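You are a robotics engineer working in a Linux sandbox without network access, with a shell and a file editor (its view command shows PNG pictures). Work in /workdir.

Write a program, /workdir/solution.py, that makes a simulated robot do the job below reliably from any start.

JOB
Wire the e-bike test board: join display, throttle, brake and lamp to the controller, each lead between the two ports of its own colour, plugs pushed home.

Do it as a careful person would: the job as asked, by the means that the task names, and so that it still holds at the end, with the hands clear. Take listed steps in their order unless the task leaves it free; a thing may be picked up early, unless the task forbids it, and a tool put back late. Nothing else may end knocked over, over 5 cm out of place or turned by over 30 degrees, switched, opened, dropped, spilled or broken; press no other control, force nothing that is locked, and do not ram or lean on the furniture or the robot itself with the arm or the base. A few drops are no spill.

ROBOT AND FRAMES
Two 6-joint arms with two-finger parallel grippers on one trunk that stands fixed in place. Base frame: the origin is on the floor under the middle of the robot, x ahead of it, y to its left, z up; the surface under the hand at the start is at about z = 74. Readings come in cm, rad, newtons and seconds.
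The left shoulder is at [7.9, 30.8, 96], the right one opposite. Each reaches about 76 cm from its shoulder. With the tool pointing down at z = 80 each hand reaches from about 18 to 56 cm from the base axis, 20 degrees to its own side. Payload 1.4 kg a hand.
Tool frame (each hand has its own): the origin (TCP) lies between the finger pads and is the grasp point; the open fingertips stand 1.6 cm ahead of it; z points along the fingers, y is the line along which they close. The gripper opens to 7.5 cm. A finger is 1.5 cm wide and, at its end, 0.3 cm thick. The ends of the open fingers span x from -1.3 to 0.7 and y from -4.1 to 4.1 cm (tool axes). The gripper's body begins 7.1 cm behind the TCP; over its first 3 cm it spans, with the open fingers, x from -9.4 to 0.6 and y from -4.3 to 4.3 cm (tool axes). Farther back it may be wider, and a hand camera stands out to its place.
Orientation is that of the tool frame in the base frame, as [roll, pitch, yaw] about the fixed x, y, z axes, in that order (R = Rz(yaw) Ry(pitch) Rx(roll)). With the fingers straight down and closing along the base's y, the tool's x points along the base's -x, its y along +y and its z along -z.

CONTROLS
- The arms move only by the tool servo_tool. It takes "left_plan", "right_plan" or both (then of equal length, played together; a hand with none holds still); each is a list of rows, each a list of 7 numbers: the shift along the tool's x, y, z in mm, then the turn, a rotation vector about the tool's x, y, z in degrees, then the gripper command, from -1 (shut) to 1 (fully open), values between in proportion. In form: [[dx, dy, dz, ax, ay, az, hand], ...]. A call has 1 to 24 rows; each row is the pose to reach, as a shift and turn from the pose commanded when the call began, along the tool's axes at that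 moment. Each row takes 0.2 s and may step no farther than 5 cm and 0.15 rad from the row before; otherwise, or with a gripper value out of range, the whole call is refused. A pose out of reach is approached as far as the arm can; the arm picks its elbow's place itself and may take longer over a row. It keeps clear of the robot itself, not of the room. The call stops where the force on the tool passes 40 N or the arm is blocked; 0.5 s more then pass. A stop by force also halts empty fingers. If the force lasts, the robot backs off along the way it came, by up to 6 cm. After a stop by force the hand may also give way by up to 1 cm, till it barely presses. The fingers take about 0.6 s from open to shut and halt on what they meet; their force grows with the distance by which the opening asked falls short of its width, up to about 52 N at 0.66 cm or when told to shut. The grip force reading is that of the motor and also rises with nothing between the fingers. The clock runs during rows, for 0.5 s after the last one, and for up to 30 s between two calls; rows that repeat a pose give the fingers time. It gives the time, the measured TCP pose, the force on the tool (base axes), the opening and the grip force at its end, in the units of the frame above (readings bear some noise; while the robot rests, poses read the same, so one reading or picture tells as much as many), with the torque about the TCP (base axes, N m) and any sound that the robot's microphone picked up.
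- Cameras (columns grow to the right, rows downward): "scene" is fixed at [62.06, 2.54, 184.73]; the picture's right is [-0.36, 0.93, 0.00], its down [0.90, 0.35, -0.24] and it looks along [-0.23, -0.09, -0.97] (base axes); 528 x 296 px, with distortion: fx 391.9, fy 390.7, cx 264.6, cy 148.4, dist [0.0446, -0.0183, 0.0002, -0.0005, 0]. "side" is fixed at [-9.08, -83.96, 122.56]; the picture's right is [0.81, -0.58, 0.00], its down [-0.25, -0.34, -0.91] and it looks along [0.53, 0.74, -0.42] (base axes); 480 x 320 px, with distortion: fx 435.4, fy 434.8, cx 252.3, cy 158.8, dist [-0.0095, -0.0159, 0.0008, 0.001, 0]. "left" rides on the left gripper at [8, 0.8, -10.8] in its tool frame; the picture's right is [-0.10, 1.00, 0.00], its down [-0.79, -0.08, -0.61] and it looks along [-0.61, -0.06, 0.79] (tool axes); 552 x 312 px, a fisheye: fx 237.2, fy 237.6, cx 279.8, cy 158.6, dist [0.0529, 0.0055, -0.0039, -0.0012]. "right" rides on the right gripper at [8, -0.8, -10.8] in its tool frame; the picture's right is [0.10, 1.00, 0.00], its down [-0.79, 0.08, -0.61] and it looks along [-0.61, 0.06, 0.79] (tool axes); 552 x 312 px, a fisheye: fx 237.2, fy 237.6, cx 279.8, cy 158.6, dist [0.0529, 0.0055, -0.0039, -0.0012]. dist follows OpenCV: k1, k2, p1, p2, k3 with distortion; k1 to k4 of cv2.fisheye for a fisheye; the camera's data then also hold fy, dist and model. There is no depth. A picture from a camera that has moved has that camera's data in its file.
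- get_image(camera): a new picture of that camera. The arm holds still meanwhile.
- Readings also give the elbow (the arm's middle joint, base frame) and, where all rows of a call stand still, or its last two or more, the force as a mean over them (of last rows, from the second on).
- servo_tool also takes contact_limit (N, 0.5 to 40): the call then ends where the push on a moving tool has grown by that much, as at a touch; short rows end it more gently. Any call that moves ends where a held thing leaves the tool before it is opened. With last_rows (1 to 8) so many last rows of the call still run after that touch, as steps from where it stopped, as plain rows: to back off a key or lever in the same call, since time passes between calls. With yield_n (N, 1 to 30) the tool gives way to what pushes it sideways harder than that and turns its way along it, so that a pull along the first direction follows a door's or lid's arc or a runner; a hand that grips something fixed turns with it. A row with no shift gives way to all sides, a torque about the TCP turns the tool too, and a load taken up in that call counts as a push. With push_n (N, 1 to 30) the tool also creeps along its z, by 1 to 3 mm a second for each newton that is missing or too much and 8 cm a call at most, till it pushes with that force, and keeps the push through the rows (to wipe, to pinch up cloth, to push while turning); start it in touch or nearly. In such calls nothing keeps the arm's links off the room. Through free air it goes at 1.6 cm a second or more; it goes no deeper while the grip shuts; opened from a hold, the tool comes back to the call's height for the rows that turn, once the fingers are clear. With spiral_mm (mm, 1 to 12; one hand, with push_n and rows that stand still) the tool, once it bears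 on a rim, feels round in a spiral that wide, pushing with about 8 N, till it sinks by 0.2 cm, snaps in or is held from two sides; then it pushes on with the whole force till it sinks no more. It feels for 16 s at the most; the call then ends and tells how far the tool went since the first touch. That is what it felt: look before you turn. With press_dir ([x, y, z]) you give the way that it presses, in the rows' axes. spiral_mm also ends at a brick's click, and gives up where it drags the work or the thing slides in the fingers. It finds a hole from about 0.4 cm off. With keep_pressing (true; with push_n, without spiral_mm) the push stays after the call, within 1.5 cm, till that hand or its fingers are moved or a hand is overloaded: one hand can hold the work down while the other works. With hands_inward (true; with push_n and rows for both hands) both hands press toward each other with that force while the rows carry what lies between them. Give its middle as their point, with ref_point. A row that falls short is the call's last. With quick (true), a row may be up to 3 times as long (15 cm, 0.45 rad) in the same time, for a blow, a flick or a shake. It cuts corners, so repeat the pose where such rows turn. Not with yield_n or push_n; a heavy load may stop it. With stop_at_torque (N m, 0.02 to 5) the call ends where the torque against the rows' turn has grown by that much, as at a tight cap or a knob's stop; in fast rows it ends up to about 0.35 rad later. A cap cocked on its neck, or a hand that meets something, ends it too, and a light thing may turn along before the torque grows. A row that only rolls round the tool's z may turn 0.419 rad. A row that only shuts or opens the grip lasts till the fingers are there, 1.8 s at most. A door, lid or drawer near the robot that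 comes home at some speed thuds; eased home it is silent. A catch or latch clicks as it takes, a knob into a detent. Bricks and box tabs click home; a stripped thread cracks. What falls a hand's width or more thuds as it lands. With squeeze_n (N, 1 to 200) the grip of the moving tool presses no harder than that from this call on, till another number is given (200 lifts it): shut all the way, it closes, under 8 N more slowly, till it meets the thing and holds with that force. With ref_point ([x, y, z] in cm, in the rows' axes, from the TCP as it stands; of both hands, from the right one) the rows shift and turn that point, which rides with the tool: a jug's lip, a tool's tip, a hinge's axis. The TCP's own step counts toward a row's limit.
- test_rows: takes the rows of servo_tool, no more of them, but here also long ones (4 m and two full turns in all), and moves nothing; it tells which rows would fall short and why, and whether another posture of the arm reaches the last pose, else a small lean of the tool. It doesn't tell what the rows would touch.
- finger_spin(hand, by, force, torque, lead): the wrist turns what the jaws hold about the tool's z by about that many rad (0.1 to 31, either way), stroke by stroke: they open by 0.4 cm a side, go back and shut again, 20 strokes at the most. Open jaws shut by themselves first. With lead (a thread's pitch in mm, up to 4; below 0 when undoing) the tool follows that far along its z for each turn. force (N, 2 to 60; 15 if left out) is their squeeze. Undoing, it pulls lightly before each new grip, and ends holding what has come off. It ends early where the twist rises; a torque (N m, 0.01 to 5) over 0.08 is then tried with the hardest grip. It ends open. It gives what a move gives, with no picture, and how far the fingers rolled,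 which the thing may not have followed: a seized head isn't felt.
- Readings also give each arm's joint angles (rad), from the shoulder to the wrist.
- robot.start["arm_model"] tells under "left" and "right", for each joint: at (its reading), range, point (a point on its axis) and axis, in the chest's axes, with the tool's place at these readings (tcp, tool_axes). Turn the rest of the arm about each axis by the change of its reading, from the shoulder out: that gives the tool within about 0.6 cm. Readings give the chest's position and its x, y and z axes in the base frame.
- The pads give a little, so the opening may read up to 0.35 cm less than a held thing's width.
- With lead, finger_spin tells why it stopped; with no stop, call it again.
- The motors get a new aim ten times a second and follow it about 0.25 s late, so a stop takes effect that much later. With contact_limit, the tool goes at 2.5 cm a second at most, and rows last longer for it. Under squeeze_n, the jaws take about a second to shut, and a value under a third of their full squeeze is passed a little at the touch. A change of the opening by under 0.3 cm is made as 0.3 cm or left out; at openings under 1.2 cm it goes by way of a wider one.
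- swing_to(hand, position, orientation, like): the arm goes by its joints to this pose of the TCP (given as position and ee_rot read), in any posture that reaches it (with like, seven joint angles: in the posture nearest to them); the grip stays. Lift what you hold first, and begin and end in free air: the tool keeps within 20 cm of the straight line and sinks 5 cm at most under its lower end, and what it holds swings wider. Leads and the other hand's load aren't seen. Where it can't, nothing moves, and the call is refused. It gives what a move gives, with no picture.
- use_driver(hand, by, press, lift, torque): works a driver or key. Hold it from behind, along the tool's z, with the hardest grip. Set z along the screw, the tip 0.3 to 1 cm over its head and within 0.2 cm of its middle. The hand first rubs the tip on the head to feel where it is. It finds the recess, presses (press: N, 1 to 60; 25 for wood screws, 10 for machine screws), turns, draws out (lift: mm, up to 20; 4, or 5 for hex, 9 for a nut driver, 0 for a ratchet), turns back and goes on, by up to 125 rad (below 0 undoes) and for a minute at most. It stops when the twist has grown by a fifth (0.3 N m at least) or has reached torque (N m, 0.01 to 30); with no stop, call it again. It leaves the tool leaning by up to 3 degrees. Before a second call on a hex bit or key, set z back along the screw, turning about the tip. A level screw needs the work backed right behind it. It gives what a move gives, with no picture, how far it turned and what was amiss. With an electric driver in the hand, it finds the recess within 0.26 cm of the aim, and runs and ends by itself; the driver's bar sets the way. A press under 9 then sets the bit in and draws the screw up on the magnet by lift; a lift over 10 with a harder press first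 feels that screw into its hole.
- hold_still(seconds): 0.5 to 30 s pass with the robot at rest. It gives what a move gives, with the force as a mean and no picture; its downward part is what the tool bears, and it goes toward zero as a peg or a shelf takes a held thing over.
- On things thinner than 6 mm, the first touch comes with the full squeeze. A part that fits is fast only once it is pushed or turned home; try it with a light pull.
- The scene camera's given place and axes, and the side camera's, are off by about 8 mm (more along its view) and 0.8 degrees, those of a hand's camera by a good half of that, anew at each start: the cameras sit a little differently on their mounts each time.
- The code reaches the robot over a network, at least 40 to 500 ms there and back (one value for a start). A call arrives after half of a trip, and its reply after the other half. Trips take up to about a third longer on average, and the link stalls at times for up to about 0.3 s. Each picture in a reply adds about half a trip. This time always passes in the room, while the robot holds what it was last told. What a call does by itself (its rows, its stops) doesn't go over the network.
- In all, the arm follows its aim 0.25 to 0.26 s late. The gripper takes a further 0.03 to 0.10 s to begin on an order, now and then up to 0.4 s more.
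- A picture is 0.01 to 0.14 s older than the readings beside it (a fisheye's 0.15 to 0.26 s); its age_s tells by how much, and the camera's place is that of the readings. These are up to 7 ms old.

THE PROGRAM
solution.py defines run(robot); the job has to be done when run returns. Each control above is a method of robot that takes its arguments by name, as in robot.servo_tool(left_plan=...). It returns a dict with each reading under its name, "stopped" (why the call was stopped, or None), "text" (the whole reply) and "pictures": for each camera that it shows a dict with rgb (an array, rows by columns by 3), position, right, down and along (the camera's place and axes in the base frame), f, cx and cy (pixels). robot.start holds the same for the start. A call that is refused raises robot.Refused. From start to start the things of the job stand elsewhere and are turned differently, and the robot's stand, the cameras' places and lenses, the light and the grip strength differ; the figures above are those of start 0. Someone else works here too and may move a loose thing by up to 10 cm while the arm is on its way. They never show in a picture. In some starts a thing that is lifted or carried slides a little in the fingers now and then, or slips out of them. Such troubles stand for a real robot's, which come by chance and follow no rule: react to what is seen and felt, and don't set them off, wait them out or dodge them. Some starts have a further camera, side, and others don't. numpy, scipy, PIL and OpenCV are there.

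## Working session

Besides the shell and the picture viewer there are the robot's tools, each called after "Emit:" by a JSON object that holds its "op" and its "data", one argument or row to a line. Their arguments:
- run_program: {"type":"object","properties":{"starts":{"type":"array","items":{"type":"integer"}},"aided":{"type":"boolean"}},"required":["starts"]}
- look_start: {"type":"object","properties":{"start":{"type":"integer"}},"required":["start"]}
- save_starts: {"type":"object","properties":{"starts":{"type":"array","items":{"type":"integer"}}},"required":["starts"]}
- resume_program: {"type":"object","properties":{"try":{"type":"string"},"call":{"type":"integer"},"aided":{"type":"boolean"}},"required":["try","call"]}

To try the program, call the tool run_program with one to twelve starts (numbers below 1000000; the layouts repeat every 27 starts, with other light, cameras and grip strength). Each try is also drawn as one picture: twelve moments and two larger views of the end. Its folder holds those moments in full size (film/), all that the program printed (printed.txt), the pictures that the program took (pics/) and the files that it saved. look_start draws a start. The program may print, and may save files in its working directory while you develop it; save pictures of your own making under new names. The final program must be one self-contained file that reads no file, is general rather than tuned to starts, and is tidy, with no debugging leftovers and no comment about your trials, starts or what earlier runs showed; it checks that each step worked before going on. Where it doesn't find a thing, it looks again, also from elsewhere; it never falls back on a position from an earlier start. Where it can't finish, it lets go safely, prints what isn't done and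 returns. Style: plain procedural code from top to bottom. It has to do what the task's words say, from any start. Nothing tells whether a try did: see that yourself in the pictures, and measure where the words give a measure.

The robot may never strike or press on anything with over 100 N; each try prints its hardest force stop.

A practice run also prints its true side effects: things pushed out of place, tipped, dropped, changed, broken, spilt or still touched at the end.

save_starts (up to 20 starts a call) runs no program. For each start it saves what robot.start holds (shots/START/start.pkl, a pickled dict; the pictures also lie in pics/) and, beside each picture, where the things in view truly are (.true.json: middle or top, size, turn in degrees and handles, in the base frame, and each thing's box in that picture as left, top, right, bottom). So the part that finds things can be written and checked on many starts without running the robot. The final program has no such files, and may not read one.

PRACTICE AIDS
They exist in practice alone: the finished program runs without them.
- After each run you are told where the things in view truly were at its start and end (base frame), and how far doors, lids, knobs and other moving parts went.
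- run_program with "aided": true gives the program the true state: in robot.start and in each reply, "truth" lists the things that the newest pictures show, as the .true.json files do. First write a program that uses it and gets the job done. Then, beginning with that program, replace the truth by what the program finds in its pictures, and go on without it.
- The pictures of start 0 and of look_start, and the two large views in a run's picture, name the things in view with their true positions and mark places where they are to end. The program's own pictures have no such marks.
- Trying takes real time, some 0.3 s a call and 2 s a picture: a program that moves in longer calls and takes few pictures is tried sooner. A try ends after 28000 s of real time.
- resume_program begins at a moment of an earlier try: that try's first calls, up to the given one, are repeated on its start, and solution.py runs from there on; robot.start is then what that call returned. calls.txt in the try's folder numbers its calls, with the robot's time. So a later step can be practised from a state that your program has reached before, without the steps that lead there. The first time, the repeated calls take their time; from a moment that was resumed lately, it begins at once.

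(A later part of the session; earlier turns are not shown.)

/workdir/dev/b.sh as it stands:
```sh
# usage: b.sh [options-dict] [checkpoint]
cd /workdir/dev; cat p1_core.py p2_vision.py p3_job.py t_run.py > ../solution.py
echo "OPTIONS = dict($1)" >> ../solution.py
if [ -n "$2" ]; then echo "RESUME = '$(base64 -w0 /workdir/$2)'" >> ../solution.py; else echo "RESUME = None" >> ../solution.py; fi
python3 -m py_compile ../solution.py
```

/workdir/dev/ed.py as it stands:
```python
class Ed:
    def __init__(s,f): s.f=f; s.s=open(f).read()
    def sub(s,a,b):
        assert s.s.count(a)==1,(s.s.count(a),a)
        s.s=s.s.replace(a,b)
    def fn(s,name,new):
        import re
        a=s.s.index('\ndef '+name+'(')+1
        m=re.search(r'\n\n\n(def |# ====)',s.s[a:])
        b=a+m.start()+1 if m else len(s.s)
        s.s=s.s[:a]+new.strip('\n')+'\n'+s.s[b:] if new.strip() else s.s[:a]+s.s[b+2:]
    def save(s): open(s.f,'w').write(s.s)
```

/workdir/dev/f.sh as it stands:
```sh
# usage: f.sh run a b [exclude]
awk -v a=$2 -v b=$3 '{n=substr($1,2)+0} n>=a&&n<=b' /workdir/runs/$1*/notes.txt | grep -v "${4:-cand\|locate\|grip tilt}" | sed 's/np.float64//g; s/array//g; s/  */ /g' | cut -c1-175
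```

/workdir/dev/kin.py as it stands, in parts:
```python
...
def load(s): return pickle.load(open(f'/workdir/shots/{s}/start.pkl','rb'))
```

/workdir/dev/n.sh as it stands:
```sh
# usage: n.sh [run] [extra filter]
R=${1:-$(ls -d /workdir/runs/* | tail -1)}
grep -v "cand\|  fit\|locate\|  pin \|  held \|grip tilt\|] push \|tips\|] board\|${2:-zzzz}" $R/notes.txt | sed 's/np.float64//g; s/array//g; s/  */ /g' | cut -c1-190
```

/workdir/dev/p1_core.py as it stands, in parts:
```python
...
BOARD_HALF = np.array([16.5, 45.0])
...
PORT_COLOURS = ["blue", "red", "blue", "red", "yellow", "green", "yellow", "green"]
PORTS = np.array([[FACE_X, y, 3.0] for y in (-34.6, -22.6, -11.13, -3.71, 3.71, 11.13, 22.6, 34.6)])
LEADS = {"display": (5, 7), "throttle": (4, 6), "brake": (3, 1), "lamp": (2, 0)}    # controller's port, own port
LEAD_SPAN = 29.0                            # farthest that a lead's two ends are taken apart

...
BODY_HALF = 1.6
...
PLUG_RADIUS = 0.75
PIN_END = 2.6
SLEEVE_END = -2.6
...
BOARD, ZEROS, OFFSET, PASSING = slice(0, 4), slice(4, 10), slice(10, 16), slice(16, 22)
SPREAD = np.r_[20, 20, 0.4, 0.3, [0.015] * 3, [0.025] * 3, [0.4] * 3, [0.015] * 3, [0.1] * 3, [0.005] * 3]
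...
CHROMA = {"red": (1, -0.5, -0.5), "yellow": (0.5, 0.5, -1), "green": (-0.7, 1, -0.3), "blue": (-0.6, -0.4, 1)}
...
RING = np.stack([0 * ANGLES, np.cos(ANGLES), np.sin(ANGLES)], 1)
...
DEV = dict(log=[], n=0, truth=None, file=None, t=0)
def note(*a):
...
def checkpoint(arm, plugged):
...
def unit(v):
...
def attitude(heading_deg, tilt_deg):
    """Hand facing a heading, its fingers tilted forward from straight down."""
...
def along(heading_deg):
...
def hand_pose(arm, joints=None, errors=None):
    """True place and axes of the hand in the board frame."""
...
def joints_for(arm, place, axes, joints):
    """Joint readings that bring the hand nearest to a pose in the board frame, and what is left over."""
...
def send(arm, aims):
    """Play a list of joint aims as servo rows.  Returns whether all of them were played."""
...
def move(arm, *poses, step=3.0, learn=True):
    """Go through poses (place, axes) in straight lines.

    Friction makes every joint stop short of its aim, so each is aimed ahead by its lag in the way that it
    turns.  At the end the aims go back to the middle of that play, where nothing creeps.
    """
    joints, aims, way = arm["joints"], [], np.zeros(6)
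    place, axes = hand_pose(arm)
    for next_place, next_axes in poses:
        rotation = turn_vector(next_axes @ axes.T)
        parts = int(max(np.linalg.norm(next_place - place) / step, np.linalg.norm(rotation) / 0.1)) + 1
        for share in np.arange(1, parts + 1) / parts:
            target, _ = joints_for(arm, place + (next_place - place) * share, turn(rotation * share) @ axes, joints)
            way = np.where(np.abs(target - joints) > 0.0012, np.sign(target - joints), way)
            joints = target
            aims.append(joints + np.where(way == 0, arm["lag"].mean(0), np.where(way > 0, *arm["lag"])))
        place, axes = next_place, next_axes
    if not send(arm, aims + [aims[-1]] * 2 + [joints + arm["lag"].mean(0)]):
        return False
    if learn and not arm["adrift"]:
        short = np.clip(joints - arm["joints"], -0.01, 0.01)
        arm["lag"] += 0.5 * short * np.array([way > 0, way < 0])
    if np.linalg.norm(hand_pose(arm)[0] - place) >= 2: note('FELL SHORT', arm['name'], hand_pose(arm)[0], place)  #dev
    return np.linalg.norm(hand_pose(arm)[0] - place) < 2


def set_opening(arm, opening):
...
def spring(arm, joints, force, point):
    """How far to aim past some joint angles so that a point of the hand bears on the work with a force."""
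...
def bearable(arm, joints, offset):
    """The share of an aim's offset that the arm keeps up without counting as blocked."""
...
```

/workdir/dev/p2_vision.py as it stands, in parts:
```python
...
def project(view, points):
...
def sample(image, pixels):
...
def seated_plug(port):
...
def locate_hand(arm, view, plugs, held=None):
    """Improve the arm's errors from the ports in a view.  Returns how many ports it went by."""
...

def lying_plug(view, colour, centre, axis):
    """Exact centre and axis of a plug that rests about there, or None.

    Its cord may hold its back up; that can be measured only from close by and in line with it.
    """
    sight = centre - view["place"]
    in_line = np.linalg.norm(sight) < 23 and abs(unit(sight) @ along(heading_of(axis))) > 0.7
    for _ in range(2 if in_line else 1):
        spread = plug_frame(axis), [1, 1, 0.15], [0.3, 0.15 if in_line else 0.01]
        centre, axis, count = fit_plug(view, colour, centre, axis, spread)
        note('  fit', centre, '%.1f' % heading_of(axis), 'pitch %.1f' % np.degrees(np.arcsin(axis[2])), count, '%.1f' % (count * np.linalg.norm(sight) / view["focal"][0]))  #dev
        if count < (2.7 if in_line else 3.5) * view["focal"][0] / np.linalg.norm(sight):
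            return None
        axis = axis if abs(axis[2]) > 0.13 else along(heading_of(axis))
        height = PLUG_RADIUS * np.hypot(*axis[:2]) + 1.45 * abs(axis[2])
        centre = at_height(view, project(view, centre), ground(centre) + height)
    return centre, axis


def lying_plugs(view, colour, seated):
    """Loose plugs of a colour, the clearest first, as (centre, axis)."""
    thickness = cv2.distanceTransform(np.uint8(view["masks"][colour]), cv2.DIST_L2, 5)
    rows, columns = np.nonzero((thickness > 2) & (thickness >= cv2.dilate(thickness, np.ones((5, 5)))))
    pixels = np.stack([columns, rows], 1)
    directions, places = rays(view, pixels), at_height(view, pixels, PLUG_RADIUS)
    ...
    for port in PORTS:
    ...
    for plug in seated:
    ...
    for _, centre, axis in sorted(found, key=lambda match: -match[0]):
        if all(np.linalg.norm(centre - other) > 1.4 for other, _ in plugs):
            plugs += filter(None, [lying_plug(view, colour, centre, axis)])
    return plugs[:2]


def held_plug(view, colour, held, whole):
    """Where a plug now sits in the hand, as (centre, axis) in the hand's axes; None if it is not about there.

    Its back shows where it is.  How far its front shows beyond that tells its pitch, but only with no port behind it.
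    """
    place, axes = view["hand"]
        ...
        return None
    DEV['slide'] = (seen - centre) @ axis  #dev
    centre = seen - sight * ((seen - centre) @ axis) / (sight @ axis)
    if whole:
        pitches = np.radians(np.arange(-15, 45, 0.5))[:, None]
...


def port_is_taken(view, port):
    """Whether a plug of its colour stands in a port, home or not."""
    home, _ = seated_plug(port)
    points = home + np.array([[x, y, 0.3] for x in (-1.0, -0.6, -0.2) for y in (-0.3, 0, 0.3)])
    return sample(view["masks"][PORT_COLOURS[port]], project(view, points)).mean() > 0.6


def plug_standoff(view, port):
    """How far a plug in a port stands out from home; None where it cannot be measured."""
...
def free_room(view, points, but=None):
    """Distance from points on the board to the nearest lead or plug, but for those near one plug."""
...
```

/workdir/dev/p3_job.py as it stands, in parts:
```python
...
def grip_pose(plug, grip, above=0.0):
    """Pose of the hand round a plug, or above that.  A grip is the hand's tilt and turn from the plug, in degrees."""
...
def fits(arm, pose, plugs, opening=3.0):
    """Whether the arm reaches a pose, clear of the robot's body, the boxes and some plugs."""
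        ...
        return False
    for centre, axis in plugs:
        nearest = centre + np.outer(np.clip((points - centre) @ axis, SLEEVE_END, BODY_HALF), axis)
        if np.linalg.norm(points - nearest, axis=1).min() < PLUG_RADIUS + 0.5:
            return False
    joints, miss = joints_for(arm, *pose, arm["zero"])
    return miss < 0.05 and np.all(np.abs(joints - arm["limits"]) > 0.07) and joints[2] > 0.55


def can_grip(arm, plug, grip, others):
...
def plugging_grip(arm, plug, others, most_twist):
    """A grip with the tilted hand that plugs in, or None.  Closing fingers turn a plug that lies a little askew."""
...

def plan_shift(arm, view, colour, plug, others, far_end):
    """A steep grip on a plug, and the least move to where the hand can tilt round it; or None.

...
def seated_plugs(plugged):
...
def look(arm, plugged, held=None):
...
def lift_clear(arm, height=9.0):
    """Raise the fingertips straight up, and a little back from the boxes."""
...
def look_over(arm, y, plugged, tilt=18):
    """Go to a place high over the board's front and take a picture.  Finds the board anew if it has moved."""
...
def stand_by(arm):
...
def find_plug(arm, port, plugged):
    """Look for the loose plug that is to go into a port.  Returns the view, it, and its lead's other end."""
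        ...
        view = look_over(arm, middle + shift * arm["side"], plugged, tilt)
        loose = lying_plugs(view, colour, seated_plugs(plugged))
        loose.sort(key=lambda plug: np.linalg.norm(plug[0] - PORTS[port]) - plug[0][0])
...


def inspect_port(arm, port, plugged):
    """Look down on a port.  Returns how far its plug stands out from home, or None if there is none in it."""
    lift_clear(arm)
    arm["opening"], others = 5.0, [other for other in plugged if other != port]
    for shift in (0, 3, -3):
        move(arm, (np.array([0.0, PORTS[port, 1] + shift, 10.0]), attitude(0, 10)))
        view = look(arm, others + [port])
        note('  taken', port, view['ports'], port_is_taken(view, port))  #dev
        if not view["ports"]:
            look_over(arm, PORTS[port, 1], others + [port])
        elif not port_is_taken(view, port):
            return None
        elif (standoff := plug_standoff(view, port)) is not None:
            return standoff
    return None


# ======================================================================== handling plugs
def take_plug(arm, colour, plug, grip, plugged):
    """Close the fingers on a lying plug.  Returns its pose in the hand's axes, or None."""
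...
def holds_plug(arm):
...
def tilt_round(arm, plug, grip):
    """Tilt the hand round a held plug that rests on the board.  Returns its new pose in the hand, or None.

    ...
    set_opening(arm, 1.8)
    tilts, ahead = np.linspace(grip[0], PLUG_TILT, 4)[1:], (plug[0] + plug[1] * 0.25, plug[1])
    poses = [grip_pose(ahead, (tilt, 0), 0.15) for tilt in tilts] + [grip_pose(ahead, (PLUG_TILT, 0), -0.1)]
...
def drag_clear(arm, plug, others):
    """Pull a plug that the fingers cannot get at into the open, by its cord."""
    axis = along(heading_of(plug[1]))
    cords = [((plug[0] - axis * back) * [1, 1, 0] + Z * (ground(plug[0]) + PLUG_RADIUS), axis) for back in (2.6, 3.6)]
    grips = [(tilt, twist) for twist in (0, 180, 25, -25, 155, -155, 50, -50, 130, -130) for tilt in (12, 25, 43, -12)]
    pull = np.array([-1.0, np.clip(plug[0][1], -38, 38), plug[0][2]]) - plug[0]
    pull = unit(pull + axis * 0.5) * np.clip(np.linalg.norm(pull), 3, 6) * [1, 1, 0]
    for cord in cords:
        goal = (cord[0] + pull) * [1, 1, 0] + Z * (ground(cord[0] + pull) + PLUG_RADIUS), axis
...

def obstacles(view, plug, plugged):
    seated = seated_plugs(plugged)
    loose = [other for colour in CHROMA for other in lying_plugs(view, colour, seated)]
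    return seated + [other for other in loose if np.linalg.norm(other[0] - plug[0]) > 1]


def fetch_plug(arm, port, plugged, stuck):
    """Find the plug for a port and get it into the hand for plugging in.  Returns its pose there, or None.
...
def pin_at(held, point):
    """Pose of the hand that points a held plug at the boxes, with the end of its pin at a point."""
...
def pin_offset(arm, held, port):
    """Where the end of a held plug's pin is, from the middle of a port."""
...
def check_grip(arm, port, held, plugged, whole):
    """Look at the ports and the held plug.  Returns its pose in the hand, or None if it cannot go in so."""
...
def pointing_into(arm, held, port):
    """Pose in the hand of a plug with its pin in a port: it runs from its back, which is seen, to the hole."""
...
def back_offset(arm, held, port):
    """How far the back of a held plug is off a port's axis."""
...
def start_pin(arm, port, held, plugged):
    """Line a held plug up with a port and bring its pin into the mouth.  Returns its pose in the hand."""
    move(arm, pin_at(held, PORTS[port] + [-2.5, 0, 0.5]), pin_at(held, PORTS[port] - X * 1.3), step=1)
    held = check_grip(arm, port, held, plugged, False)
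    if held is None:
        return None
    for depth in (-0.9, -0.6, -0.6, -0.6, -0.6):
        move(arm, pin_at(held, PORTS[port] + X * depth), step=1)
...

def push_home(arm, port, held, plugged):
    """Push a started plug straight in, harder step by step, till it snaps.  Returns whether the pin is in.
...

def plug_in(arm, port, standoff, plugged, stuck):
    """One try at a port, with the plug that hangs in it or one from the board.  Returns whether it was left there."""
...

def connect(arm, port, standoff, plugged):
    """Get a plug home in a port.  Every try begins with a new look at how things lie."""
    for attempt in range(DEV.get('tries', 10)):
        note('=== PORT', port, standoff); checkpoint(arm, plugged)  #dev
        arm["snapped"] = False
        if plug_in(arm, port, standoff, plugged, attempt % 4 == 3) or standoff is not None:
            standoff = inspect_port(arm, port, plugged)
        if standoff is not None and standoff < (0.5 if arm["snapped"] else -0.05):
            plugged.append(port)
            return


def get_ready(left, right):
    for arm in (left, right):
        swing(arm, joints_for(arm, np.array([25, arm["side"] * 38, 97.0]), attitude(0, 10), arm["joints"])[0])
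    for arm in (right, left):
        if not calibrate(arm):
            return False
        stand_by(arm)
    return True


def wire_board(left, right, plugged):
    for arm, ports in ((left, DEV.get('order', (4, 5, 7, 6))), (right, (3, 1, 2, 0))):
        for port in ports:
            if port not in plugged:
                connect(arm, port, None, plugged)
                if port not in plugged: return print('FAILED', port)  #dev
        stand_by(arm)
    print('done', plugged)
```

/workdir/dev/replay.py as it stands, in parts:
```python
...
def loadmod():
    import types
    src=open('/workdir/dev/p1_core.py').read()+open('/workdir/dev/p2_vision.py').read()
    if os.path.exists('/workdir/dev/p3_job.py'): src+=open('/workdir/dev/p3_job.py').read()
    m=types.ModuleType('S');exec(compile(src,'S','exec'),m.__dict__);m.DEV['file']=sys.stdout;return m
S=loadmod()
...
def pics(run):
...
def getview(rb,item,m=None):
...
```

```bash
cd /workdir; sh dev/n.sh runs/025_start0 "release\|taken"; sh dev/f.sh 025_start0 18 40 | grep -v "  fit" | head -20; echo;  sh dev/n.sh runs/025_start3 "release\|taken" | head -30;  sh dev/n.sh runs/025_start7 "release\|taken\|TEXT\|holder\|closed\|take " | cut -c1-120
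```

```text
[0 0] [ 42.25 -10.32 75.2 ]
[18 31] === PORT 4 None
[20 34] plan (12, 180) [ 4. 18.45 0.75] 60 cost -3.0 [(0, 0), (12, 180), (0, 180), (25, 180)]
[22 41] take (12, 180) [ 4.07 18.45 0.75] [(([ 4.09, 18.47, 0.75]), ([0., 1., 0.]))] TRUE [ 3.98 18.43 0.7 ]-1.0/90 [-2.52 18.36 0.7 ]-1.0/90
[26 48] closed 1.38 [-0.02 0. 0.78] tip z -0.06 [-4.1 2. -0.2]
[29 55] === PORT 4 None
[32 64] plan (12, 180) [ 3. 18.66 0.75] 60 cost -2.3 [(-12, 0), (12, 180), (0, 180), (-12, 180), (25, 180)]
[34 70] take (12, 180) [ 1.18 18.66 0.75] [(([ 1.19, 18.73, 0.75]), ([-0.08, 1. , 0. ]))] TRUE [ 1.18 18.65 0.7 ]3.0/90 [-2.52 18.36 0.7 ]-1.0/90
[38 77] closed 1.35 [-0.02 0. 0.76] tip z -0.08 [-0.4 0.6 0.6]
[41 85] === PORT 4 None
[44 93] plan (12, 180) [ 3. 18.63 0.75] 60 cost -2.4 [(0, 0), (-12, 0), (12, 180), (0, 180), (-12, 180), (25, 180)]
[46 100] take (12, 180) [ 1.16 18.63 0.75] [(([ 1.17, 18.7 , 0.75]), ([-0.03, 1. , 0. ]))] TRUE [ 1.18 18.55 0.7 ]1.0/90 [-2.52 18.36 0.7 ]-2.0/90
[50 107] closed 1.38 [-0. 0. 0.71] tip z -0.13 [-3.4 2.1 0.9]
[53 114] === PORT 4 None
[56 122] drag [ 0.96 16.39 0.75] (-12, 0) [-2.91 0.75 0. ]
[59 133] cord gap 1.35
[62 139] === PORT 4 None
[65 146] drag [-1.12 17.23 0.75] (12, -130) [2.13 2.12 0. ]
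[67 162] cord gap 0.29
[70 168] === PORT 4 None
[73 173] plan (12, 180) [-1.5 21. 0.75] 60 cost -1.3 [(12, 180), (0, 180), (25, 180)]
[75 178] take (12, 180) [-1.59 21. 0.75] [(([-1.59, 21.08, 0.75]), ([-0.76, 0.65, 0. ]))] TRUE [-1.58 20.99 0.7 ]48.0/90 [-10.43 14.86 0.7 ]46.0/90
[79 185] closed 1.38 [-0.31 0. 0.71] tip z -0.18 [-0.8 0.8 0.5]
[18 31] === PORT 4 None
[20 34] fit [ 4.1 18.45 0.72] 89.2 pitch -0.0 63 8.9
[20 34] fit [-2.48 18.46 0.75] 89.4 pitch -0.0 74 9.2
[20 34] fit [ 3.34 14.29 0.75] -97.4 pitch 0.0 26 3.7
[20 34] fit [ 4.06 -18.3 0.76] -90.3 pitch -0.0 30 6.1
[20 34] fit [ -2.52 -18.15 0.76] -89.5 pitch -0.0 29 5.5
[20 34] fit [ 4.1 18.45 0.72] 89.2 pitch -0.0 63 8.9
[20 34] fit [-2.48 18.46 0.75] 89.4 pitch -0.0 74 9.2
[20 34] fit [ 3.34 14.29 0.75] -97.4 pitch 0.0 26 3.7
[20 34] fit [ 4.15 40.99 0.7 ] 89.3 pitch -0.0 40 7.0
[20 34] fit [-2.4 40.98 0.68] 89.6 pitch 0.0 43 7.0
[20 34] fit [ -2.47 -40.45 0.77] -90.5 pitch 0.1 18 4.8
[20 34] fit [ 3.53 -40.13 0.75] -80.0 pitch 0.0 0 0.0
[20 34] plan (12, 180) [ 4. 18.45 0.75] 60 cost -3.0 [(0, 0), (12, 180), (0, 180), (25, 180)]
[22 41] fit [-2.45 18.37 0.5 ] 89.2 pitch 0.4 88 7.7
[22 41] fit [ 4.08 18.35 0.54] 90.0 pitch 0.4 93 7.7
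[22 41] take (12, 180) [ 4.07 18.45 0.75] [(([ 4.09, 18.47, 0.75]), ([0., 1., 0.]))] TRUE [ 3.98 18.43 0.7 ]-1.0/90 [-2.52 18.36 0.7 ]-1.0/90
[24 44] fit [ 4.07 18.44 0.8 ] 90.1 pitch 0.6 110 7.5
[26 48] closed 1.38 [-0.02 0. 0.78] tip z -0.06 [-4.1 2. -0.2]
[29 55] === PORT 4 None

[0 0] [45.3 -5.47 75.2 ]
[18 28] === PORT 4 None
[20 30] plan (12, 180) [ 4. 18.44 0.75] 70 cost -3.3 [(12, 0), (0, 0), (-12, 0), (12, 180), (0, 180), (25, 180)]
[22 37] take (12, 180) [ 4.08 18.44 0.75] [(([ 3.38, 18.16, 0.75]), ([-0., 1., 0.]))] TRUE [ 4.01 18.39 0.7 ]0.0/90 [-2.49 18.36 0.7 ]0.0/90
[26 42] closed 1.34 [ 0.26 -0. 0.83] tip z 0.05 [-0.1 -0.6 0.9]
[29 49] === PORT 4 None
[32 56] plan (12, 180) [ 3. 18.8 0.75] 70 cost -2.6 [(0, 0), (-12, 0), (12, 180), (0, 180), (-12, 180), (25, 180)]
[34 62] take (12, 180) [ 1.29 18.8 0.75] [(([ 1.3 , 18.86, 0.75]), ([-0.09, 1. , 0. ]))] TRUE [ 1.3 18.78 0.7 ]5.0/90 [-2.49 18.36 0.7 ]0.0/90
[38 68] closed 1.32 [-0.03 0. 0.76] tip z -0.07 [-1. 0.8 -0.5]
[41 75] === PORT 4 None
[44 82] plan (12, 180) [ 3. 18.84 0.75] 70 cost -2.5 [(12, 180), (0, 180), (-12, 180)]
[46 88] take (12, 180) [ 0.91 18.84 0.75] [(([ 0.94, 18.91, 0.75]), ([-0.08, 1. , 0. ]))] TRUE [ 0.9 18.78 0.7 ]4.0/90 [-2.49 18.36 0.7 ]0.0/90
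[50 94] closed 1.36 [0.14 0. 0.78] tip z -0.03 [-3.1 0. 0.3]
[53 100] === PORT 4 None
[56 108] drag [ 1.32 16.39 0.75] (-12, 0) [-2.93 0.65 0. ]
[59 117] cord gap 1.38
[62 122] === PORT 4 None
[65 129] drag [-0.62 17.3 0.75] (12, -130) [0.09 3. 0. ]
[67 144] cord gap 0.2
[70 149] === PORT 4 None
[73 154] plan (12, 180) [-3. 21.52 0.75] 70 cost -1.5 [(12, 180), (0, 180), (-12, 180), (25, 180)]
[75 158] take (12, 180) [-3.14 21.52 0.75] [(([-3.11, 21.58, 0.75]), ([-0.78, 0.62, 0. ]))] TRUE [-3.11 21.46 0.7 ]52.0/90 [-9.08 15.63 0.7 ]41.0/90
[79 164] closed 1.36 [-0.04 0. 0.7 ] tip z -0.14 [-2. 0.2 0.4]
[0 0] [42.5 -4.75 75.2 ]
[18 29] === PORT 4 None
[56 85] PUSHED 4 force 18 snapped True inside True
[64 100] in port 4 [35. -0.01 35. -0.01 0. 1. ] TRUE [6.82 3.72 3. ]-90.0/90 [-2.31 18.27 0.7 ]3.0/90
[64 100] === PORT 5 None
[104 160] PUSHED 5 force 24 snapped True inside True
[112 175] in port 5 [32. -0.02 32. -0.02 32. -0.02] TRUE [ 6.86 11.02 3. ]-90.0/90 [-3.1 40.27 0.7 ]-168.0/90
[112 175] === PORT 7 None
[149 233] PUSHED 7 force 15 snapped True inside True
[157 250] in port 7 [30. -0.06 30. -0.06 0. 1. ] TRUE [ 6.86 11.12 3. ]-90.0/90 [ 6.87 34.42 3. ]89.0/90
[157 250] === PORT 6 None
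[159 253] plan (0, 0) [-3.5 17.34 0.75] 60 cost -2.5 [(0, 0), (-12, 0), (12, 180), (0, 180), (-12, 180), (25, 180)]
[200 322] PUSHED 6 force 21 snapped False inside True
[208 337] in port 6 [32. 0.28 32. 0.28 32. 0.28] TRUE [6.82 3.72 3. ]-92.0/90 [ 6.41 22.52 3.2 ]-92.0/86
[208 337] === PORT 6 0.2781391785291021
[244 384] PUSHED 6 force 27 snapped True inside True
[252 399] in port 6 [29. 0.01 29. 0.01 0. 1. ] TRUE [6.82 3.72 3. ]-92.0/90 [ 6.91 22.52 3. ]-90.0/90
[253 402] === PORT 3 None
[291 458] PUSHED 3 force 21 snapped True inside True
[299 474] in port 3 [26. 0.02 26. 0.02 0. 1. ] TRUE [ 6.78 -3.78 3. ]-90.0/90 [ -4.39 -18.12 0.7 ]-6.0/90
[299 474] === PORT 1 None
[301 477] plan (12, 0) [ -3. -18.16 0.75] -80 cost -3.1 [(12, 0), (0, 0), (-12, 0), (12, 180), (0, 180), (-12, 180), (25
[339 537] PUSHED 1 force 18 snapped True inside True
[347 553] in port 1 [32. 0.13 32. 0.13 32. 0.12] TRUE [ 6.78 -3.78 3. ]-89.0/90 [ 6.59 -22.58 3. ]90.0/90
[347 553] === PORT 2 None
[388 613] PUSHED 2 force 21 snapped True inside True
[396 629] in port 2 [33. 0.02 33. 0.02 0. 1. ] TRUE [ 6.74 -11.08 3. ]-90.0/90 [ -3.39 -37.73 0.7 ]-167.0/90
[396 629] === PORT 0 None
[432 683] PUSHED 0 force 18 snapped True inside True
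[440 699] in port 0 [26. -0.1 26. -0.1 0. 1. ] TRUE [ 6.74 -11.18 3. ]-89.0/89 [ 6.72 -34.58 3. ]-89.0/89
```

```bash
cd /workdir && sh dev/f.sh 025_start7 183 200 "cand\|locate\|grip tilt\|fit\|  pin" | sed 's/TRUE \[[^]]*\][^ ]* /TRUE /' ; sh dev/f.sh 025_start7 326 339 "cand\|locate\|grip tilt\|fit\|  pin" | sed 's/TRUE \[[^]]*\][^ ]* /TRUE /'; cat > dev/ev.py <<'E'
# usage: ev.py runs...  summary of held-plug estimates against the truth
from replay import *
def tplugs(tr,B,c):
    tr=tr['things'] if isinstance(tr,dict) else tr
    return [(B[1].T@(np.array(t['centre'])-B[0]),t.get('yaw'),t.get('tilt')) for t in tr if t['name']==c+' plug']
if __name__=='__main__':
  for r in sys.argv[1:]:
   for run in sorted(glob.glob('/workdir/runs/'+r+'*')):
    st,log,B=pickle.load(open(run+'/log.pkl','rb'));rb,P,B=pics(run);S.DEV['file']=open('/dev/null','w');last=-99
    for e in log:
        if e['kind']=='fn' and e['name']=='held_plug' and e['args'][2]:
            if e['n']-last<8: continue
            last=e['n'];a,v=getview(rb,P[e['n']]);v.update(e['pose']);o=S.held_plug(v,*e['args'])
            if o is None: print(run[-9:],e['n'],'NONE');continue
            p,ax=v['hand'];c=p+ax@o[0];t=min(tplugs(e['truth'],B,e['args'][0]),key=lambda t:np.linalg.norm(t[0]-c))
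            print(run[-9:],e['n'],e['args'][0],'true-believed',t[0]-c,'pitch %.0f true %.0f yaw %s'%(np.degrees(np.arcsin((ax@o[1])[2])),t[2]-90,t[1]),'slide %.2f'%S.DEV['slide'],o[0])
E
cd dev; python3 ev.py 025_start7
```

```text
[185 307] held [-0.8 -0.09 1.21] 36.4 54 plug [ 6.31 22.58 3. ] [ 1. -0.01 0. ] slide -1.28 TRUE [ 5.41 22.53 3.2 ]-91.0/88
[186 308] push 3 share 1.00 [0.99 0.32 0.44] [-8.6 0.4 1.6]
[187 308] held [-0.8 -0.09 1.21] 36.4 54 plug [ 6.84 22.66 3.39] [1. 0. 0.01] slide -1.28 TRUE [ 5.91 22.62 3.6 ]-91.0/88
[188 310] push 6 share 1.00 [ 0.99 -0.14 -0.14] [-3.5 -0.2 2.1]
[189 310] held [-0.72 -0.11 1.31] 42.1 52 plug [ 6.89 22.65 2.8 ] [ 1. 0. -0.] slide -1.32 TRUE [ 5.91 22.62 3.1 ]-88.0/93
[190 312] push 9 share 1.00 [ 1.2 -0.02 -0.26] [-13.1 1.1 -1.5]
[191 312] held [-0.77 -0.13 1.26] 39.3 55 plug [ 7.12 22.44 2.71] [1. 0. 0.01] slide -1.32 TRUE [ 6.21 22.42 3. ]-88.0/91
[192 314] push 12 share 1.00 [ 1.34 0.01 -0.02] [-16.9 1.1 -0.8]
[193 314] held [-0.81 -0.08 1.2 ] 35.6 54 plug [ 7.23 22.55 2.88] [1. 0. 0.01] slide -1.27 TRUE [ 6.31 22.52 3.1 ]-92.0/87
[194 316] push 15 share 1.00 [ 1.39 0.01 -0.02] [-19.8 1.4 0.2]
[195 316] held [-0.83 -0.07 1.18] 34.4 53 plug [ 7.26 22.58 2.93] [1. 0. 0.02] slide -1.25 TRUE [ 6.31 22.52 3.2 ]-93.0/86
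[196 318] push 18 share 1.00 [ 1.44 -0.03 0.11] [-24.5 1.3 -0.5]
[197 318] held [-0.83 -0.06 1.17] 34.0 53 plug [ 7.28 22.58 2.95] [1. 0. 0.02] slide -1.27 TRUE [ 6.31 22.52 3.2 ]-93.0/86
[198 320] push 21 share 0.98 [1.44 0.04 0.04] [-28.1 1.5 1.6]
[199 320] held [-0.83 -0.06 1.17] 33.9 54 plug [ 7.31 22.59 2.95] [ 1. -0. 0.02] slide -1.25 TRUE [ 6.41 22.52 3.2 ]-93.0/86
[200 322] PUSHED 6 force 21 snapped False inside True
[327 525] held [-0.68 0.04 1.32] 41.3 45 plug [ 6.09 -22.58 3.02] [ 1. 0. -0.01] slide -0.51 TRUE [ 5.99 -22.58 3. ]90.0/90
[328 527] push 3 share 1.00 [ 0.26 -0.04 0.03] [-6.9 0. 3.6]
[329 527] held [-0.67 0.04 1.32] 41.3 43 plug [ 6.17 -22.58 3.01] [ 1. 0. -0.] slide -0.48 TRUE [ 6.09 -22.58 3. ]90.0/90
[330 528] push 6 share 1.00 [0.39 0.08 0.07] [-11. 0.4 1.6]
[331 528] held [-0.67 0.03 1.32] 41.4 44 plug [ 6.31 -22.6 3. ] [1. 0. 0.] slide -0.48 TRUE [ 6.19 -22.58 3. ]90.0/90
[332 530] push 9 share 1.00 [0.49 0.05 0.04] [-12.8 0.9 1.4]
[333 530] held [-0.67 0.03 1.32] 41.4 44 plug [ 6.36 -22.61 3. ] [1. 0.01 0. ] slide -0.49 TRUE [ 6.19 -22.58 3. ]91.0/90
[334 532] push 12 share 1.00 [ 0.52 -0.12 0.08] [-15. 0.1 -0.7]
[335 532] held [-0.67 0.02 1.32] 41.4 44 plug [ 6.42 -22.61 3. ] [1. 0. 0.] slide -0.47 TRUE [ 6.29 -22.58 3. ]90.0/90
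[336 534] push 15 share 1.00 [0.59 0.12 0.1 ] [-16.6 -1.2 -0.6]
[337 534] held [-0.67 0.03 1.33] 41.5 45 plug [ 6.45 -22.59 2.99] [1. 0. 0.] slide -0.49 TRUE [ 6.29 -22.58 3. ]90.0/90
[338 536] TEXT ['heard: snap']
[338 536] push 18 share 1.00 [ 0.88 -0.12 0.14] [-16.2 1.5 -3.5]
[339 537] PUSHED 1 force 18 snapped True inside True
25_start7 28 yellow true-believed [-0.17 -0.1  -0.06] pitch -1 true -1 yaw -90.0 slide -0.55 [-0.7  -0.07  1.45]
25_start7 74 green true-believed [-0.17 -0.06 -0.01] pitch 0 true 1 yaw -90.0 slide -0.42 [-0.77 -0.05  1.37]
25_start7 123 green true-believed [-0.14 -0.17 -0.07] pitch -1 true -1 yaw 88.0 slide -0.36 [-0.61 -0.04  1.3 ]
25_start7 171 yellow true-believed [-0.86 -0.08  0.04] pitch 6 true 4 yaw -88.0 slide -1.26 [-0.82 -0.09  1.18]
25_start7 263 red true-believed [-0.02  0.04 -0.03] pitch 0 true 0 yaw -90.0 slide -0.41 [-0.7   0.02  1.28]
25_start7 313 red true-believed [-0.14  0.02 -0.06] pitch 1 true 1 yaw 89.0 slide -0.31 [-0.69  0.04  1.3 ]
25_start7 357 blue true-believed [-0.1  -0.   -0.09] pitch -1 true 0 yaw -90.0 slide -0.38 [-0.67  0.03  1.28]
25_start7 406 blue true-believed [-0.21  0.04 -0.08] pitch 1 true 1 yaw -88.0 slide -0.37 [-0.64  0.04  1.28]
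```

```bash
cd /workdir/dev && python3 - <<'E'
from ed import Ed
e=Ed('p1_core.py')
e.sub('''    if learn and not arm["adrift"]:
        short''','''    miss = np.linalg.norm(hand_pose(arm)[0] - place)
    if learn and miss < 1 and not arm["adrift"]:
        short''')
e.sub('''    if np.linalg.norm(hand_pose(arm)[0] - place) >= 2: note(''','''    if miss >= 2: note(''')
e.sub('''    return np.linalg.norm(hand_pose(arm)[0] - place) < 2''','''    return miss < 2''')
e.save()
e=Ed('p2_vision.py')
e.sub('''    DEV['slide'] = (seen - centre) @ axis  #dev
    centre = seen - sight * ((seen - centre) @ axis) / (sight @ axis)
''','''    DEV['slide'] = (seen - centre) @ axis  #dev
    centre = seen - sight * np.clip((seen - centre) @ axis, -0.45, 0.05) / (sight @ axis)
''')
e.sub('''    Its back shows where it is.  How far its front shows beyond that tells its pitch, but only with no port behind it.
''','''    Its back shows where it is, and by its size any large slide along the axis.  How far its front shows beyond
    the back tells its pitch, but that needs the whole plug clear of its port.
''')
e.fn('port_is_taken','''
def port_is_taken(view, port):
    """Whether a plug of its colour stands before a port and hides its hole."""
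    body = seated_plug(port)[0] + np.array([[x, y, 0.3] for x in (-1.0, -0.6, -0.2) for y in (-0.3, 0, 0.3)])
    hole, mask = PORTS[port] + RING * 0.12, view["shades"][PORT_COLOURS[port]]
    return all(sample(mask, project(view, points)).mean() > 0.6 for points in (body, hole))
''')
e.sub('''    """Loose plugs of a colour, the clearest first, as (centre, axis)."""
''','''    """Loose plugs of a colour, the clearest first, as (centre, axis)."""
    seated = [seated_plug(port) for port in plugged]
''')
e.sub('def lying_plugs(view, colour, seated):','def lying_plugs(view, colour, plugged):')
e.sub('''        if all(np.linalg.norm(centre - other) > 1.4 for other, _ in plugs):
            plugs += filter(None, [lying_plug(view, colour, centre, axis)])
    return plugs[:2]''','''        if all(distance_to_plug(centre, plug, -5) > 1.3 for plug in plugs):
            plugs += filter(None, [lying_plug(view, colour, centre, axis)])
    return plugs[:2 - sum(PORT_COLOURS[port] == colour for port in plugged)]''')
e.sub('''def lying_plug(view''','''def distance_to_plug(points, plug, start=SLEEVE_END):
    """Distance from points to a plug's axis, taken from a station at its back to the front of its body."""
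    centre, axis = plug
    stations = np.clip((points - centre) @ axis, start, BODY_HALF)
    return np.linalg.norm(points - centre - np.multiply.outer(stations, axis), axis=-1)


def lying_plug(view''')
e.save()
e=Ed('p3_job.py')
e.sub('''    for centre, axis in plugs:
        nearest = centre + np.outer(np.clip((points - centre) @ axis, SLEEVE_END, BODY_HALF), axis)
        if np.linalg.norm(points - nearest, axis=1).min() < PLUG_RADIUS + 0.5:
            return False
''','''    if any(distance_to_plug(points, plug).min() < PLUG_RADIUS + 0.5 for plug in plugs):
        return False
''')
e.s=e.s.replace('colour, seated_plugs(plugged))','colour, plugged)')
e.fn('obstacles','''
def obstacles(view, plug, plugged):
    loose = [other for colour in CHROMA for other in lying_plugs(view, colour, plugged)]
    return seated_plugs(plugged) + [other for other in loose if np.linalg.norm(other[0] - plug[0]) > 1]
''')
e.fn('plan_shift','''
def plan_shift(arm, view, colour, plug, others, far_end, twist):
    """A steep grip on a plug and a place to lay it where the tilted hand can get at it; or None.

    The cords are springy, so the move is kept small.  A hand that faces backward has to let go there, so then the
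    plug has to lie in line with its cord.
    """
    grips = [(tilt, twist) for tilt in (12, 0, -12, 25) if can_grip(arm, plug, (tilt, twist), others)]
    spots = np.array([[x, plug[0][1] + y, PLUG_RADIUS] for x in np.arange(-8, 4.1, 0.5) for y in range(-14, 15)])
    spots = spots[np.abs(spots[:, 1]) < BOARD_HALF[1] - 3]
    cord = unit(spots - plug[0] + plug[1] * 10)
    options = []
    for heading in range(-90, 91, 10) if grips else ():
        axis = along(heading)
        side, turned = np.cross(Z, axis), np.degrees(np.arccos(np.clip(axis @ plug[1], -1, 1)))
        footprint = np.array([axis * 1.2, -axis * 1.2, side * 1.3 - axis * 0.4, -side * 1.3 - axis * 0.4])
        room = free_room(view, spots[:, None] * [1, 1, 0] + footprint, (colour, plug[0])).min(1)
        costs = 0.3 * np.linalg.norm(spots - plug[0], axis=1) + turned / 30 - 2.5 * np.minimum(room, 1.6)
        if twist:
            costs += np.degrees(np.arccos(np.clip(cord @ axis, -1, 1))) / 8
        if far_end:
            span = np.linalg.norm(spots + axis * SLEEVE_END - (far_end[0] + far_end[1] * SLEEVE_END), axis=1)
            costs += np.maximum(span - LEAD_SPAN, 0)
        options += [(cost, spot, heading) for cost, spot in zip(costs, spots) if turned < 150]
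    tried = set()
    for cost, spot, heading in sorted(options, key=lambda option: option[0]):
        region, goal = (heading, spot[0] // 1.5, spot[1] // 3), (spot, along(heading))
        if region in tried:
            continue
        tried.add(region)
        if all(plugging_grip(arm, (spot + X * astray, goal[1]), others, 0) for astray in (-0.7, 0.7)):
            halfway = (plug[0] + spot) / 2, unit(plug[1] + goal[1])
            for grip in grips:
                if can_grip(arm, goal, grip, others) and fits(arm, grip_pose(halfway, grip, 5), []):
                    note('plan', grip, spot, heading, 'cost %.1f' % cost, len(grips))  #dev
                    return grip, goal
    return None
''')
e.sub('plug[1] * 0.25, plug[1])','plug[1] * 0.1, plug[1])')
e.sub('for back in (2.6, 3.6)]','for back in (3.1, 4.1)]')
e.sub('''    pull = np.array([-1.0, np.clip(plug[0][1], -38, 38), plug[0][2]]) - plug[0]
    pull = unit(pull + axis * 0.5) * np.clip(np.linalg.norm(pull), 3, 6) * [1, 1, 0]
''','''    pull = np.clip([0.5 - plug[0][0], np.clip(plug[0][1] + 2 * axis[1], -38, 38) - plug[0][1], 0], -5, 5)
''')
e.fn('fetch_plug','''
def fetch_plug(arm, port, plugged, attempt):
    """Find the plug for a port and get it into the hand for plugging in.  Returns its pose there, or None.

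    Later attempts go about it in other ways, and every fourth one only moves the plug elsewhere.
    """
    colour, found = PORT_COLOURS[port], find_plug(arm, port, plugged)
    if found is None:
        note('NOT FOUND')  #dev
        return None
    view, plug, far_end = found
    others, plan = obstacles(view, plug, plugged), None
    if attempt % 4 < 3:
        grip = plugging_grip(arm, plug, others, 12 if attempt % 4 == 2 else 28)
        if grip:
            return take_plug(arm, colour, plug, grip, plugged)
        for twist in (0, 180):
            plan = plan or plan_shift(arm, view, colour, plug, others, far_end, twist)
    if plan is None:
        drag_clear(arm, plug, others)
        return None
    grip, goal = plan
    if take_plug(arm, colour, plug, grip, plugged) is None:
        return None
    (place, axes), lift = hand_pose(arm), np.clip(np.linalg.norm(goal[0] - plug[0]), 1.5, 5)
    poses = (place + Z * lift, axes), grip_pose(goal, grip, lift), grip_pose(goal, grip)
    if not move(arm, *poses, step=1.5, learn=False) or not holds_plug(arm):
        return None
    if grip[1] == 0:
        return tilt_round(arm, goal, grip)
    set_opening(arm, 2.6)
    return None
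''')
e.fn('inspect_port','''
def inspect_port(arm, port, plugged):
    """Look down on a port.  Returns how far its plug stands out from home, or None if there is none in it."""
    lift_clear(arm)
    arm["opening"], plugged, guess = 5.0, plugged + [port], None
    for shift in (0, 3, -3):
        move(arm, (np.array([0.0, PORTS[port, 1] + shift, 10.0]), attitude(0, 10)))
        view = look(arm, plugged)
        note('  taken', port, view['ports'], port_is_taken(view, port))  #dev
        if not view["ports"]:
            look_over(arm, PORTS[port, 1], plugged)
        elif port_is_taken(view, port):
            standoff, guess = plug_standoff(view, port), 0.3
            if standoff is not None:
                return standoff
    return guess
''')
e.sub('''    move(arm, pin_at(held, PORTS[port] + [-2.5, 0, 0.5]), pin_at(held, PORTS[port] - X * 1.3), step=1)
    held = check_grip(arm, port, held, plugged, False)
    if held is None:
        return None
''','''    above = [pin_at(held, PORTS[port] + [-2.5, 0, 0.5])] if pin_offset(arm, held, port)[0] < -2 else []
    move(arm, *above, pin_at(held, PORTS[port] - X * 1.3), step=1)
    held = check_grip(arm, port, held, plugged, False)
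    if held is None or pin_offset(arm, held, port)[0] > 0:
        return held
''')
e.fn('push_home','''
def push(arm, port, held, depth, force):
    """Push a plug along its port's axis with a force.  Returns whether the arm kept that up.

    The soft wrist would tip the plug, so every joint is aimed ahead by just its share of the push.
    """
    joints, _ = joints_for(arm, *pin_at(held, PORTS[port] + X * (depth + 0.1)), arm["joints"])
    onward, _ = joints_for(arm, *pin_at(held, PORTS[port] + X * (depth + 0.6)), joints)
    offset = spring(arm, joints, X * force, held[0] + held[1] * PIN_END) + np.where(onward > arm["joints"], *arm["lag"])
    played = send(arm, [joints + offset] * 2 + [joints + offset * bearable(arm, joints, offset)])
    note('push', force, 'share %.2f' % bearable(arm, joints, offset), pin_offset(arm, held, port), arm['force'])  #dev
    return played


def push_home(arm, port, held, plugged):
    """Push a started plug straight in, harder step by step, till it snaps.  Returns whether the pin is in.

    The arm bends under the load, which a look at the ports after each step makes up for.
    """
    unloaded, inside = (arm["errors"], arm["covariance"].copy()), False
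    depth, arm["snapped"] = pin_offset(arm, held, port)[0], False
    for force in (3, 6, 9, 12, 15, 18, 21, 24, 27, 32):
        if not push(arm, port, held, depth, force) or arm["snapped"]:
            break
        arm["covariance"][PASSING, PASSING] += np.diag(SPREAD[PASSING] ** 2)
        now = check_grip(arm, port, held, plugged, False)
        if now is None or back_offset(arm, now, port) > 0.45 or arm["snapped"]:
            break
        held = pointing_into(arm, now, port)
        depth, inside = pin_offset(arm, held, port)[0], force >= 12
    if arm["snapped"]:
        depth += 0.5
        if arm["force"][0] < -6:
            push(arm, port, held, depth, min(force + 4, 22))
    arm["errors"], arm["covariance"] = unloaded
    joints, _ = joints_for(arm, *pin_at(held, PORTS[port] + X * depth), arm["joints"])
    send(arm, [joints + arm["lag"].mean(0)] * 2)
    note('PUSHED', port, 'force', force, 'snapped', arm['snapped'], 'inside', inside)  #dev
    return arm["snapped"] or inside
''')
e.sub('def plug_in(arm, port, standoff, plugged, stuck):','def plug_in(arm, port, standoff, plugged, attempt):')
e.sub('fetch_plug(arm, port, plugged, stuck)','fetch_plug(arm, port, plugged, attempt)')
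e.fn('connect','''
def connect(arm, port, standoff, plugged):
    """Get a plug home in a port, and add the port to those plugged.  Every try begins with a new look.

    A plug is home when it has snapped and sits flush.  Where the two disagree it is pushed once more.
    """
    snapped, pushes = False, 0
    for attempt in range(DEV.get('tries', 12)):
        note('=== PORT', port, standoff); checkpoint(arm, plugged)  #dev
        if plug_in(arm, port, standoff, plugged, attempt):
            snapped, pushes = snapped or arm["snapped"], pushes + 1
        elif standoff is None:
            continue
        standoff = inspect_port(arm, port, plugged)
        if standoff is None:
            snapped, pushes = False, 0
        elif (snapped and standoff < FLUSH) or (pushes > 1 and standoff < (2 * FLUSH if snapped else FLUSH / 2)):
            plugged.append(port)
            return
''')
e.fn('wire_board','''
def wire_board(left, right, plugged):
    """Plug in every lead, then go over all ports again and put right what has come loose."""
    for checking in (False, True):
        for arm in (left, right):
            for port in PORT_ORDER[arm["name"]]:
                if port in plugged and not checking: continue  #dev
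                standoff = inspect_port(arm, port, plugged) if checking else None
                if port in plugged:
                    if standoff is not None and standoff < 2 * FLUSH:
                        continue
                    plugged.remove(port)
                connect(arm, port, standoff, plugged)
                if port not in plugged: return print('FAILED', port)  #dev
            stand_by(arm)
    print('done', plugged)  #dev
''')
e.save()
e=Ed('p1_core.py')
e.sub('''LEAD_SPAN =''','''# The throttle's first plug goes in before the display's lead is laid across it.
PORT_ORDER = {"left": (4, 5, 7, 6), "right": (3, 1, 2, 0)}
FLUSH = 0.2                                 # a plug that is home is seen to stand out by less than this
LEAD_SPAN =''')
e.save()
E
grep -n "lying_plugs(" p3_job.py; sh b.sh "tries=6"; cat > _a.py <<'E'
from replay import *
for run in ('025_start7','024_start12'):
  rb,P,B=pics('/workdir/runs/'+run)
  for l in open('/workdir/runs/'+run+'/notes.txt'):
    if ' taken ' in l:
        n=int(l[1:].split()[0]); port=int(l.split()[3]); a,v=getview(rb,P[n]); S.DEV['file']=open('/dev/null','w'); S.locate_hand(a,v,[S.seated_plug(port)])
        nb=[q for q in range(8) if abs(S.PORTS[q,1]-S.PORTS[port,1])<13]
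        print(n,port,[(q,S.port_is_taken(v,q)) for q in nb],S.plug_standoff(v,port))
E
python3 _a.py
```

```text
173:        loose = lying_plugs(view, colour, plugged)
207:        expected, loose = plug, lying_plugs(look(arm, plugged), colour, plugged)
293:    loose = [other for colour in CHROMA for other in lying_plugs(view, colour, plugged)]
64 4 [(3, False), (4, True), (5, False)] -0.007520103673444467
112 5 [(4, True), (5, True), (6, False)] -0.01692638258505319
157 7 [(6, False), (7, True)] -0.05471194789231326
208 6 [(5, True), (6, True), (7, True)] 0.2758706818705816
252 6 [(5, True), (6, True), (7, True)] 0.004068593259257014
299 3 [(2, False), (3, True), (4, True)] 0.019613557842664164
347 1 [(0, False), (1, True), (2, False)] 0.13247987687754925
396 2 [(1, True), (2, True), (3, True)] 0.016048069841522405
440 0 [(0, True), (1, True)] -0.10170492438762757
113 5 [(4, True), (5, True), (6, False)] -0.03490182527303798
159 7 [(6, False), (7, True)] 0.05192711527235616
213 6 [(5, True), (6, True), (7, True)] 0.04406085852256947
262 3 [(2, False), (3, True), (4, True)] -0.036208984125743804
```

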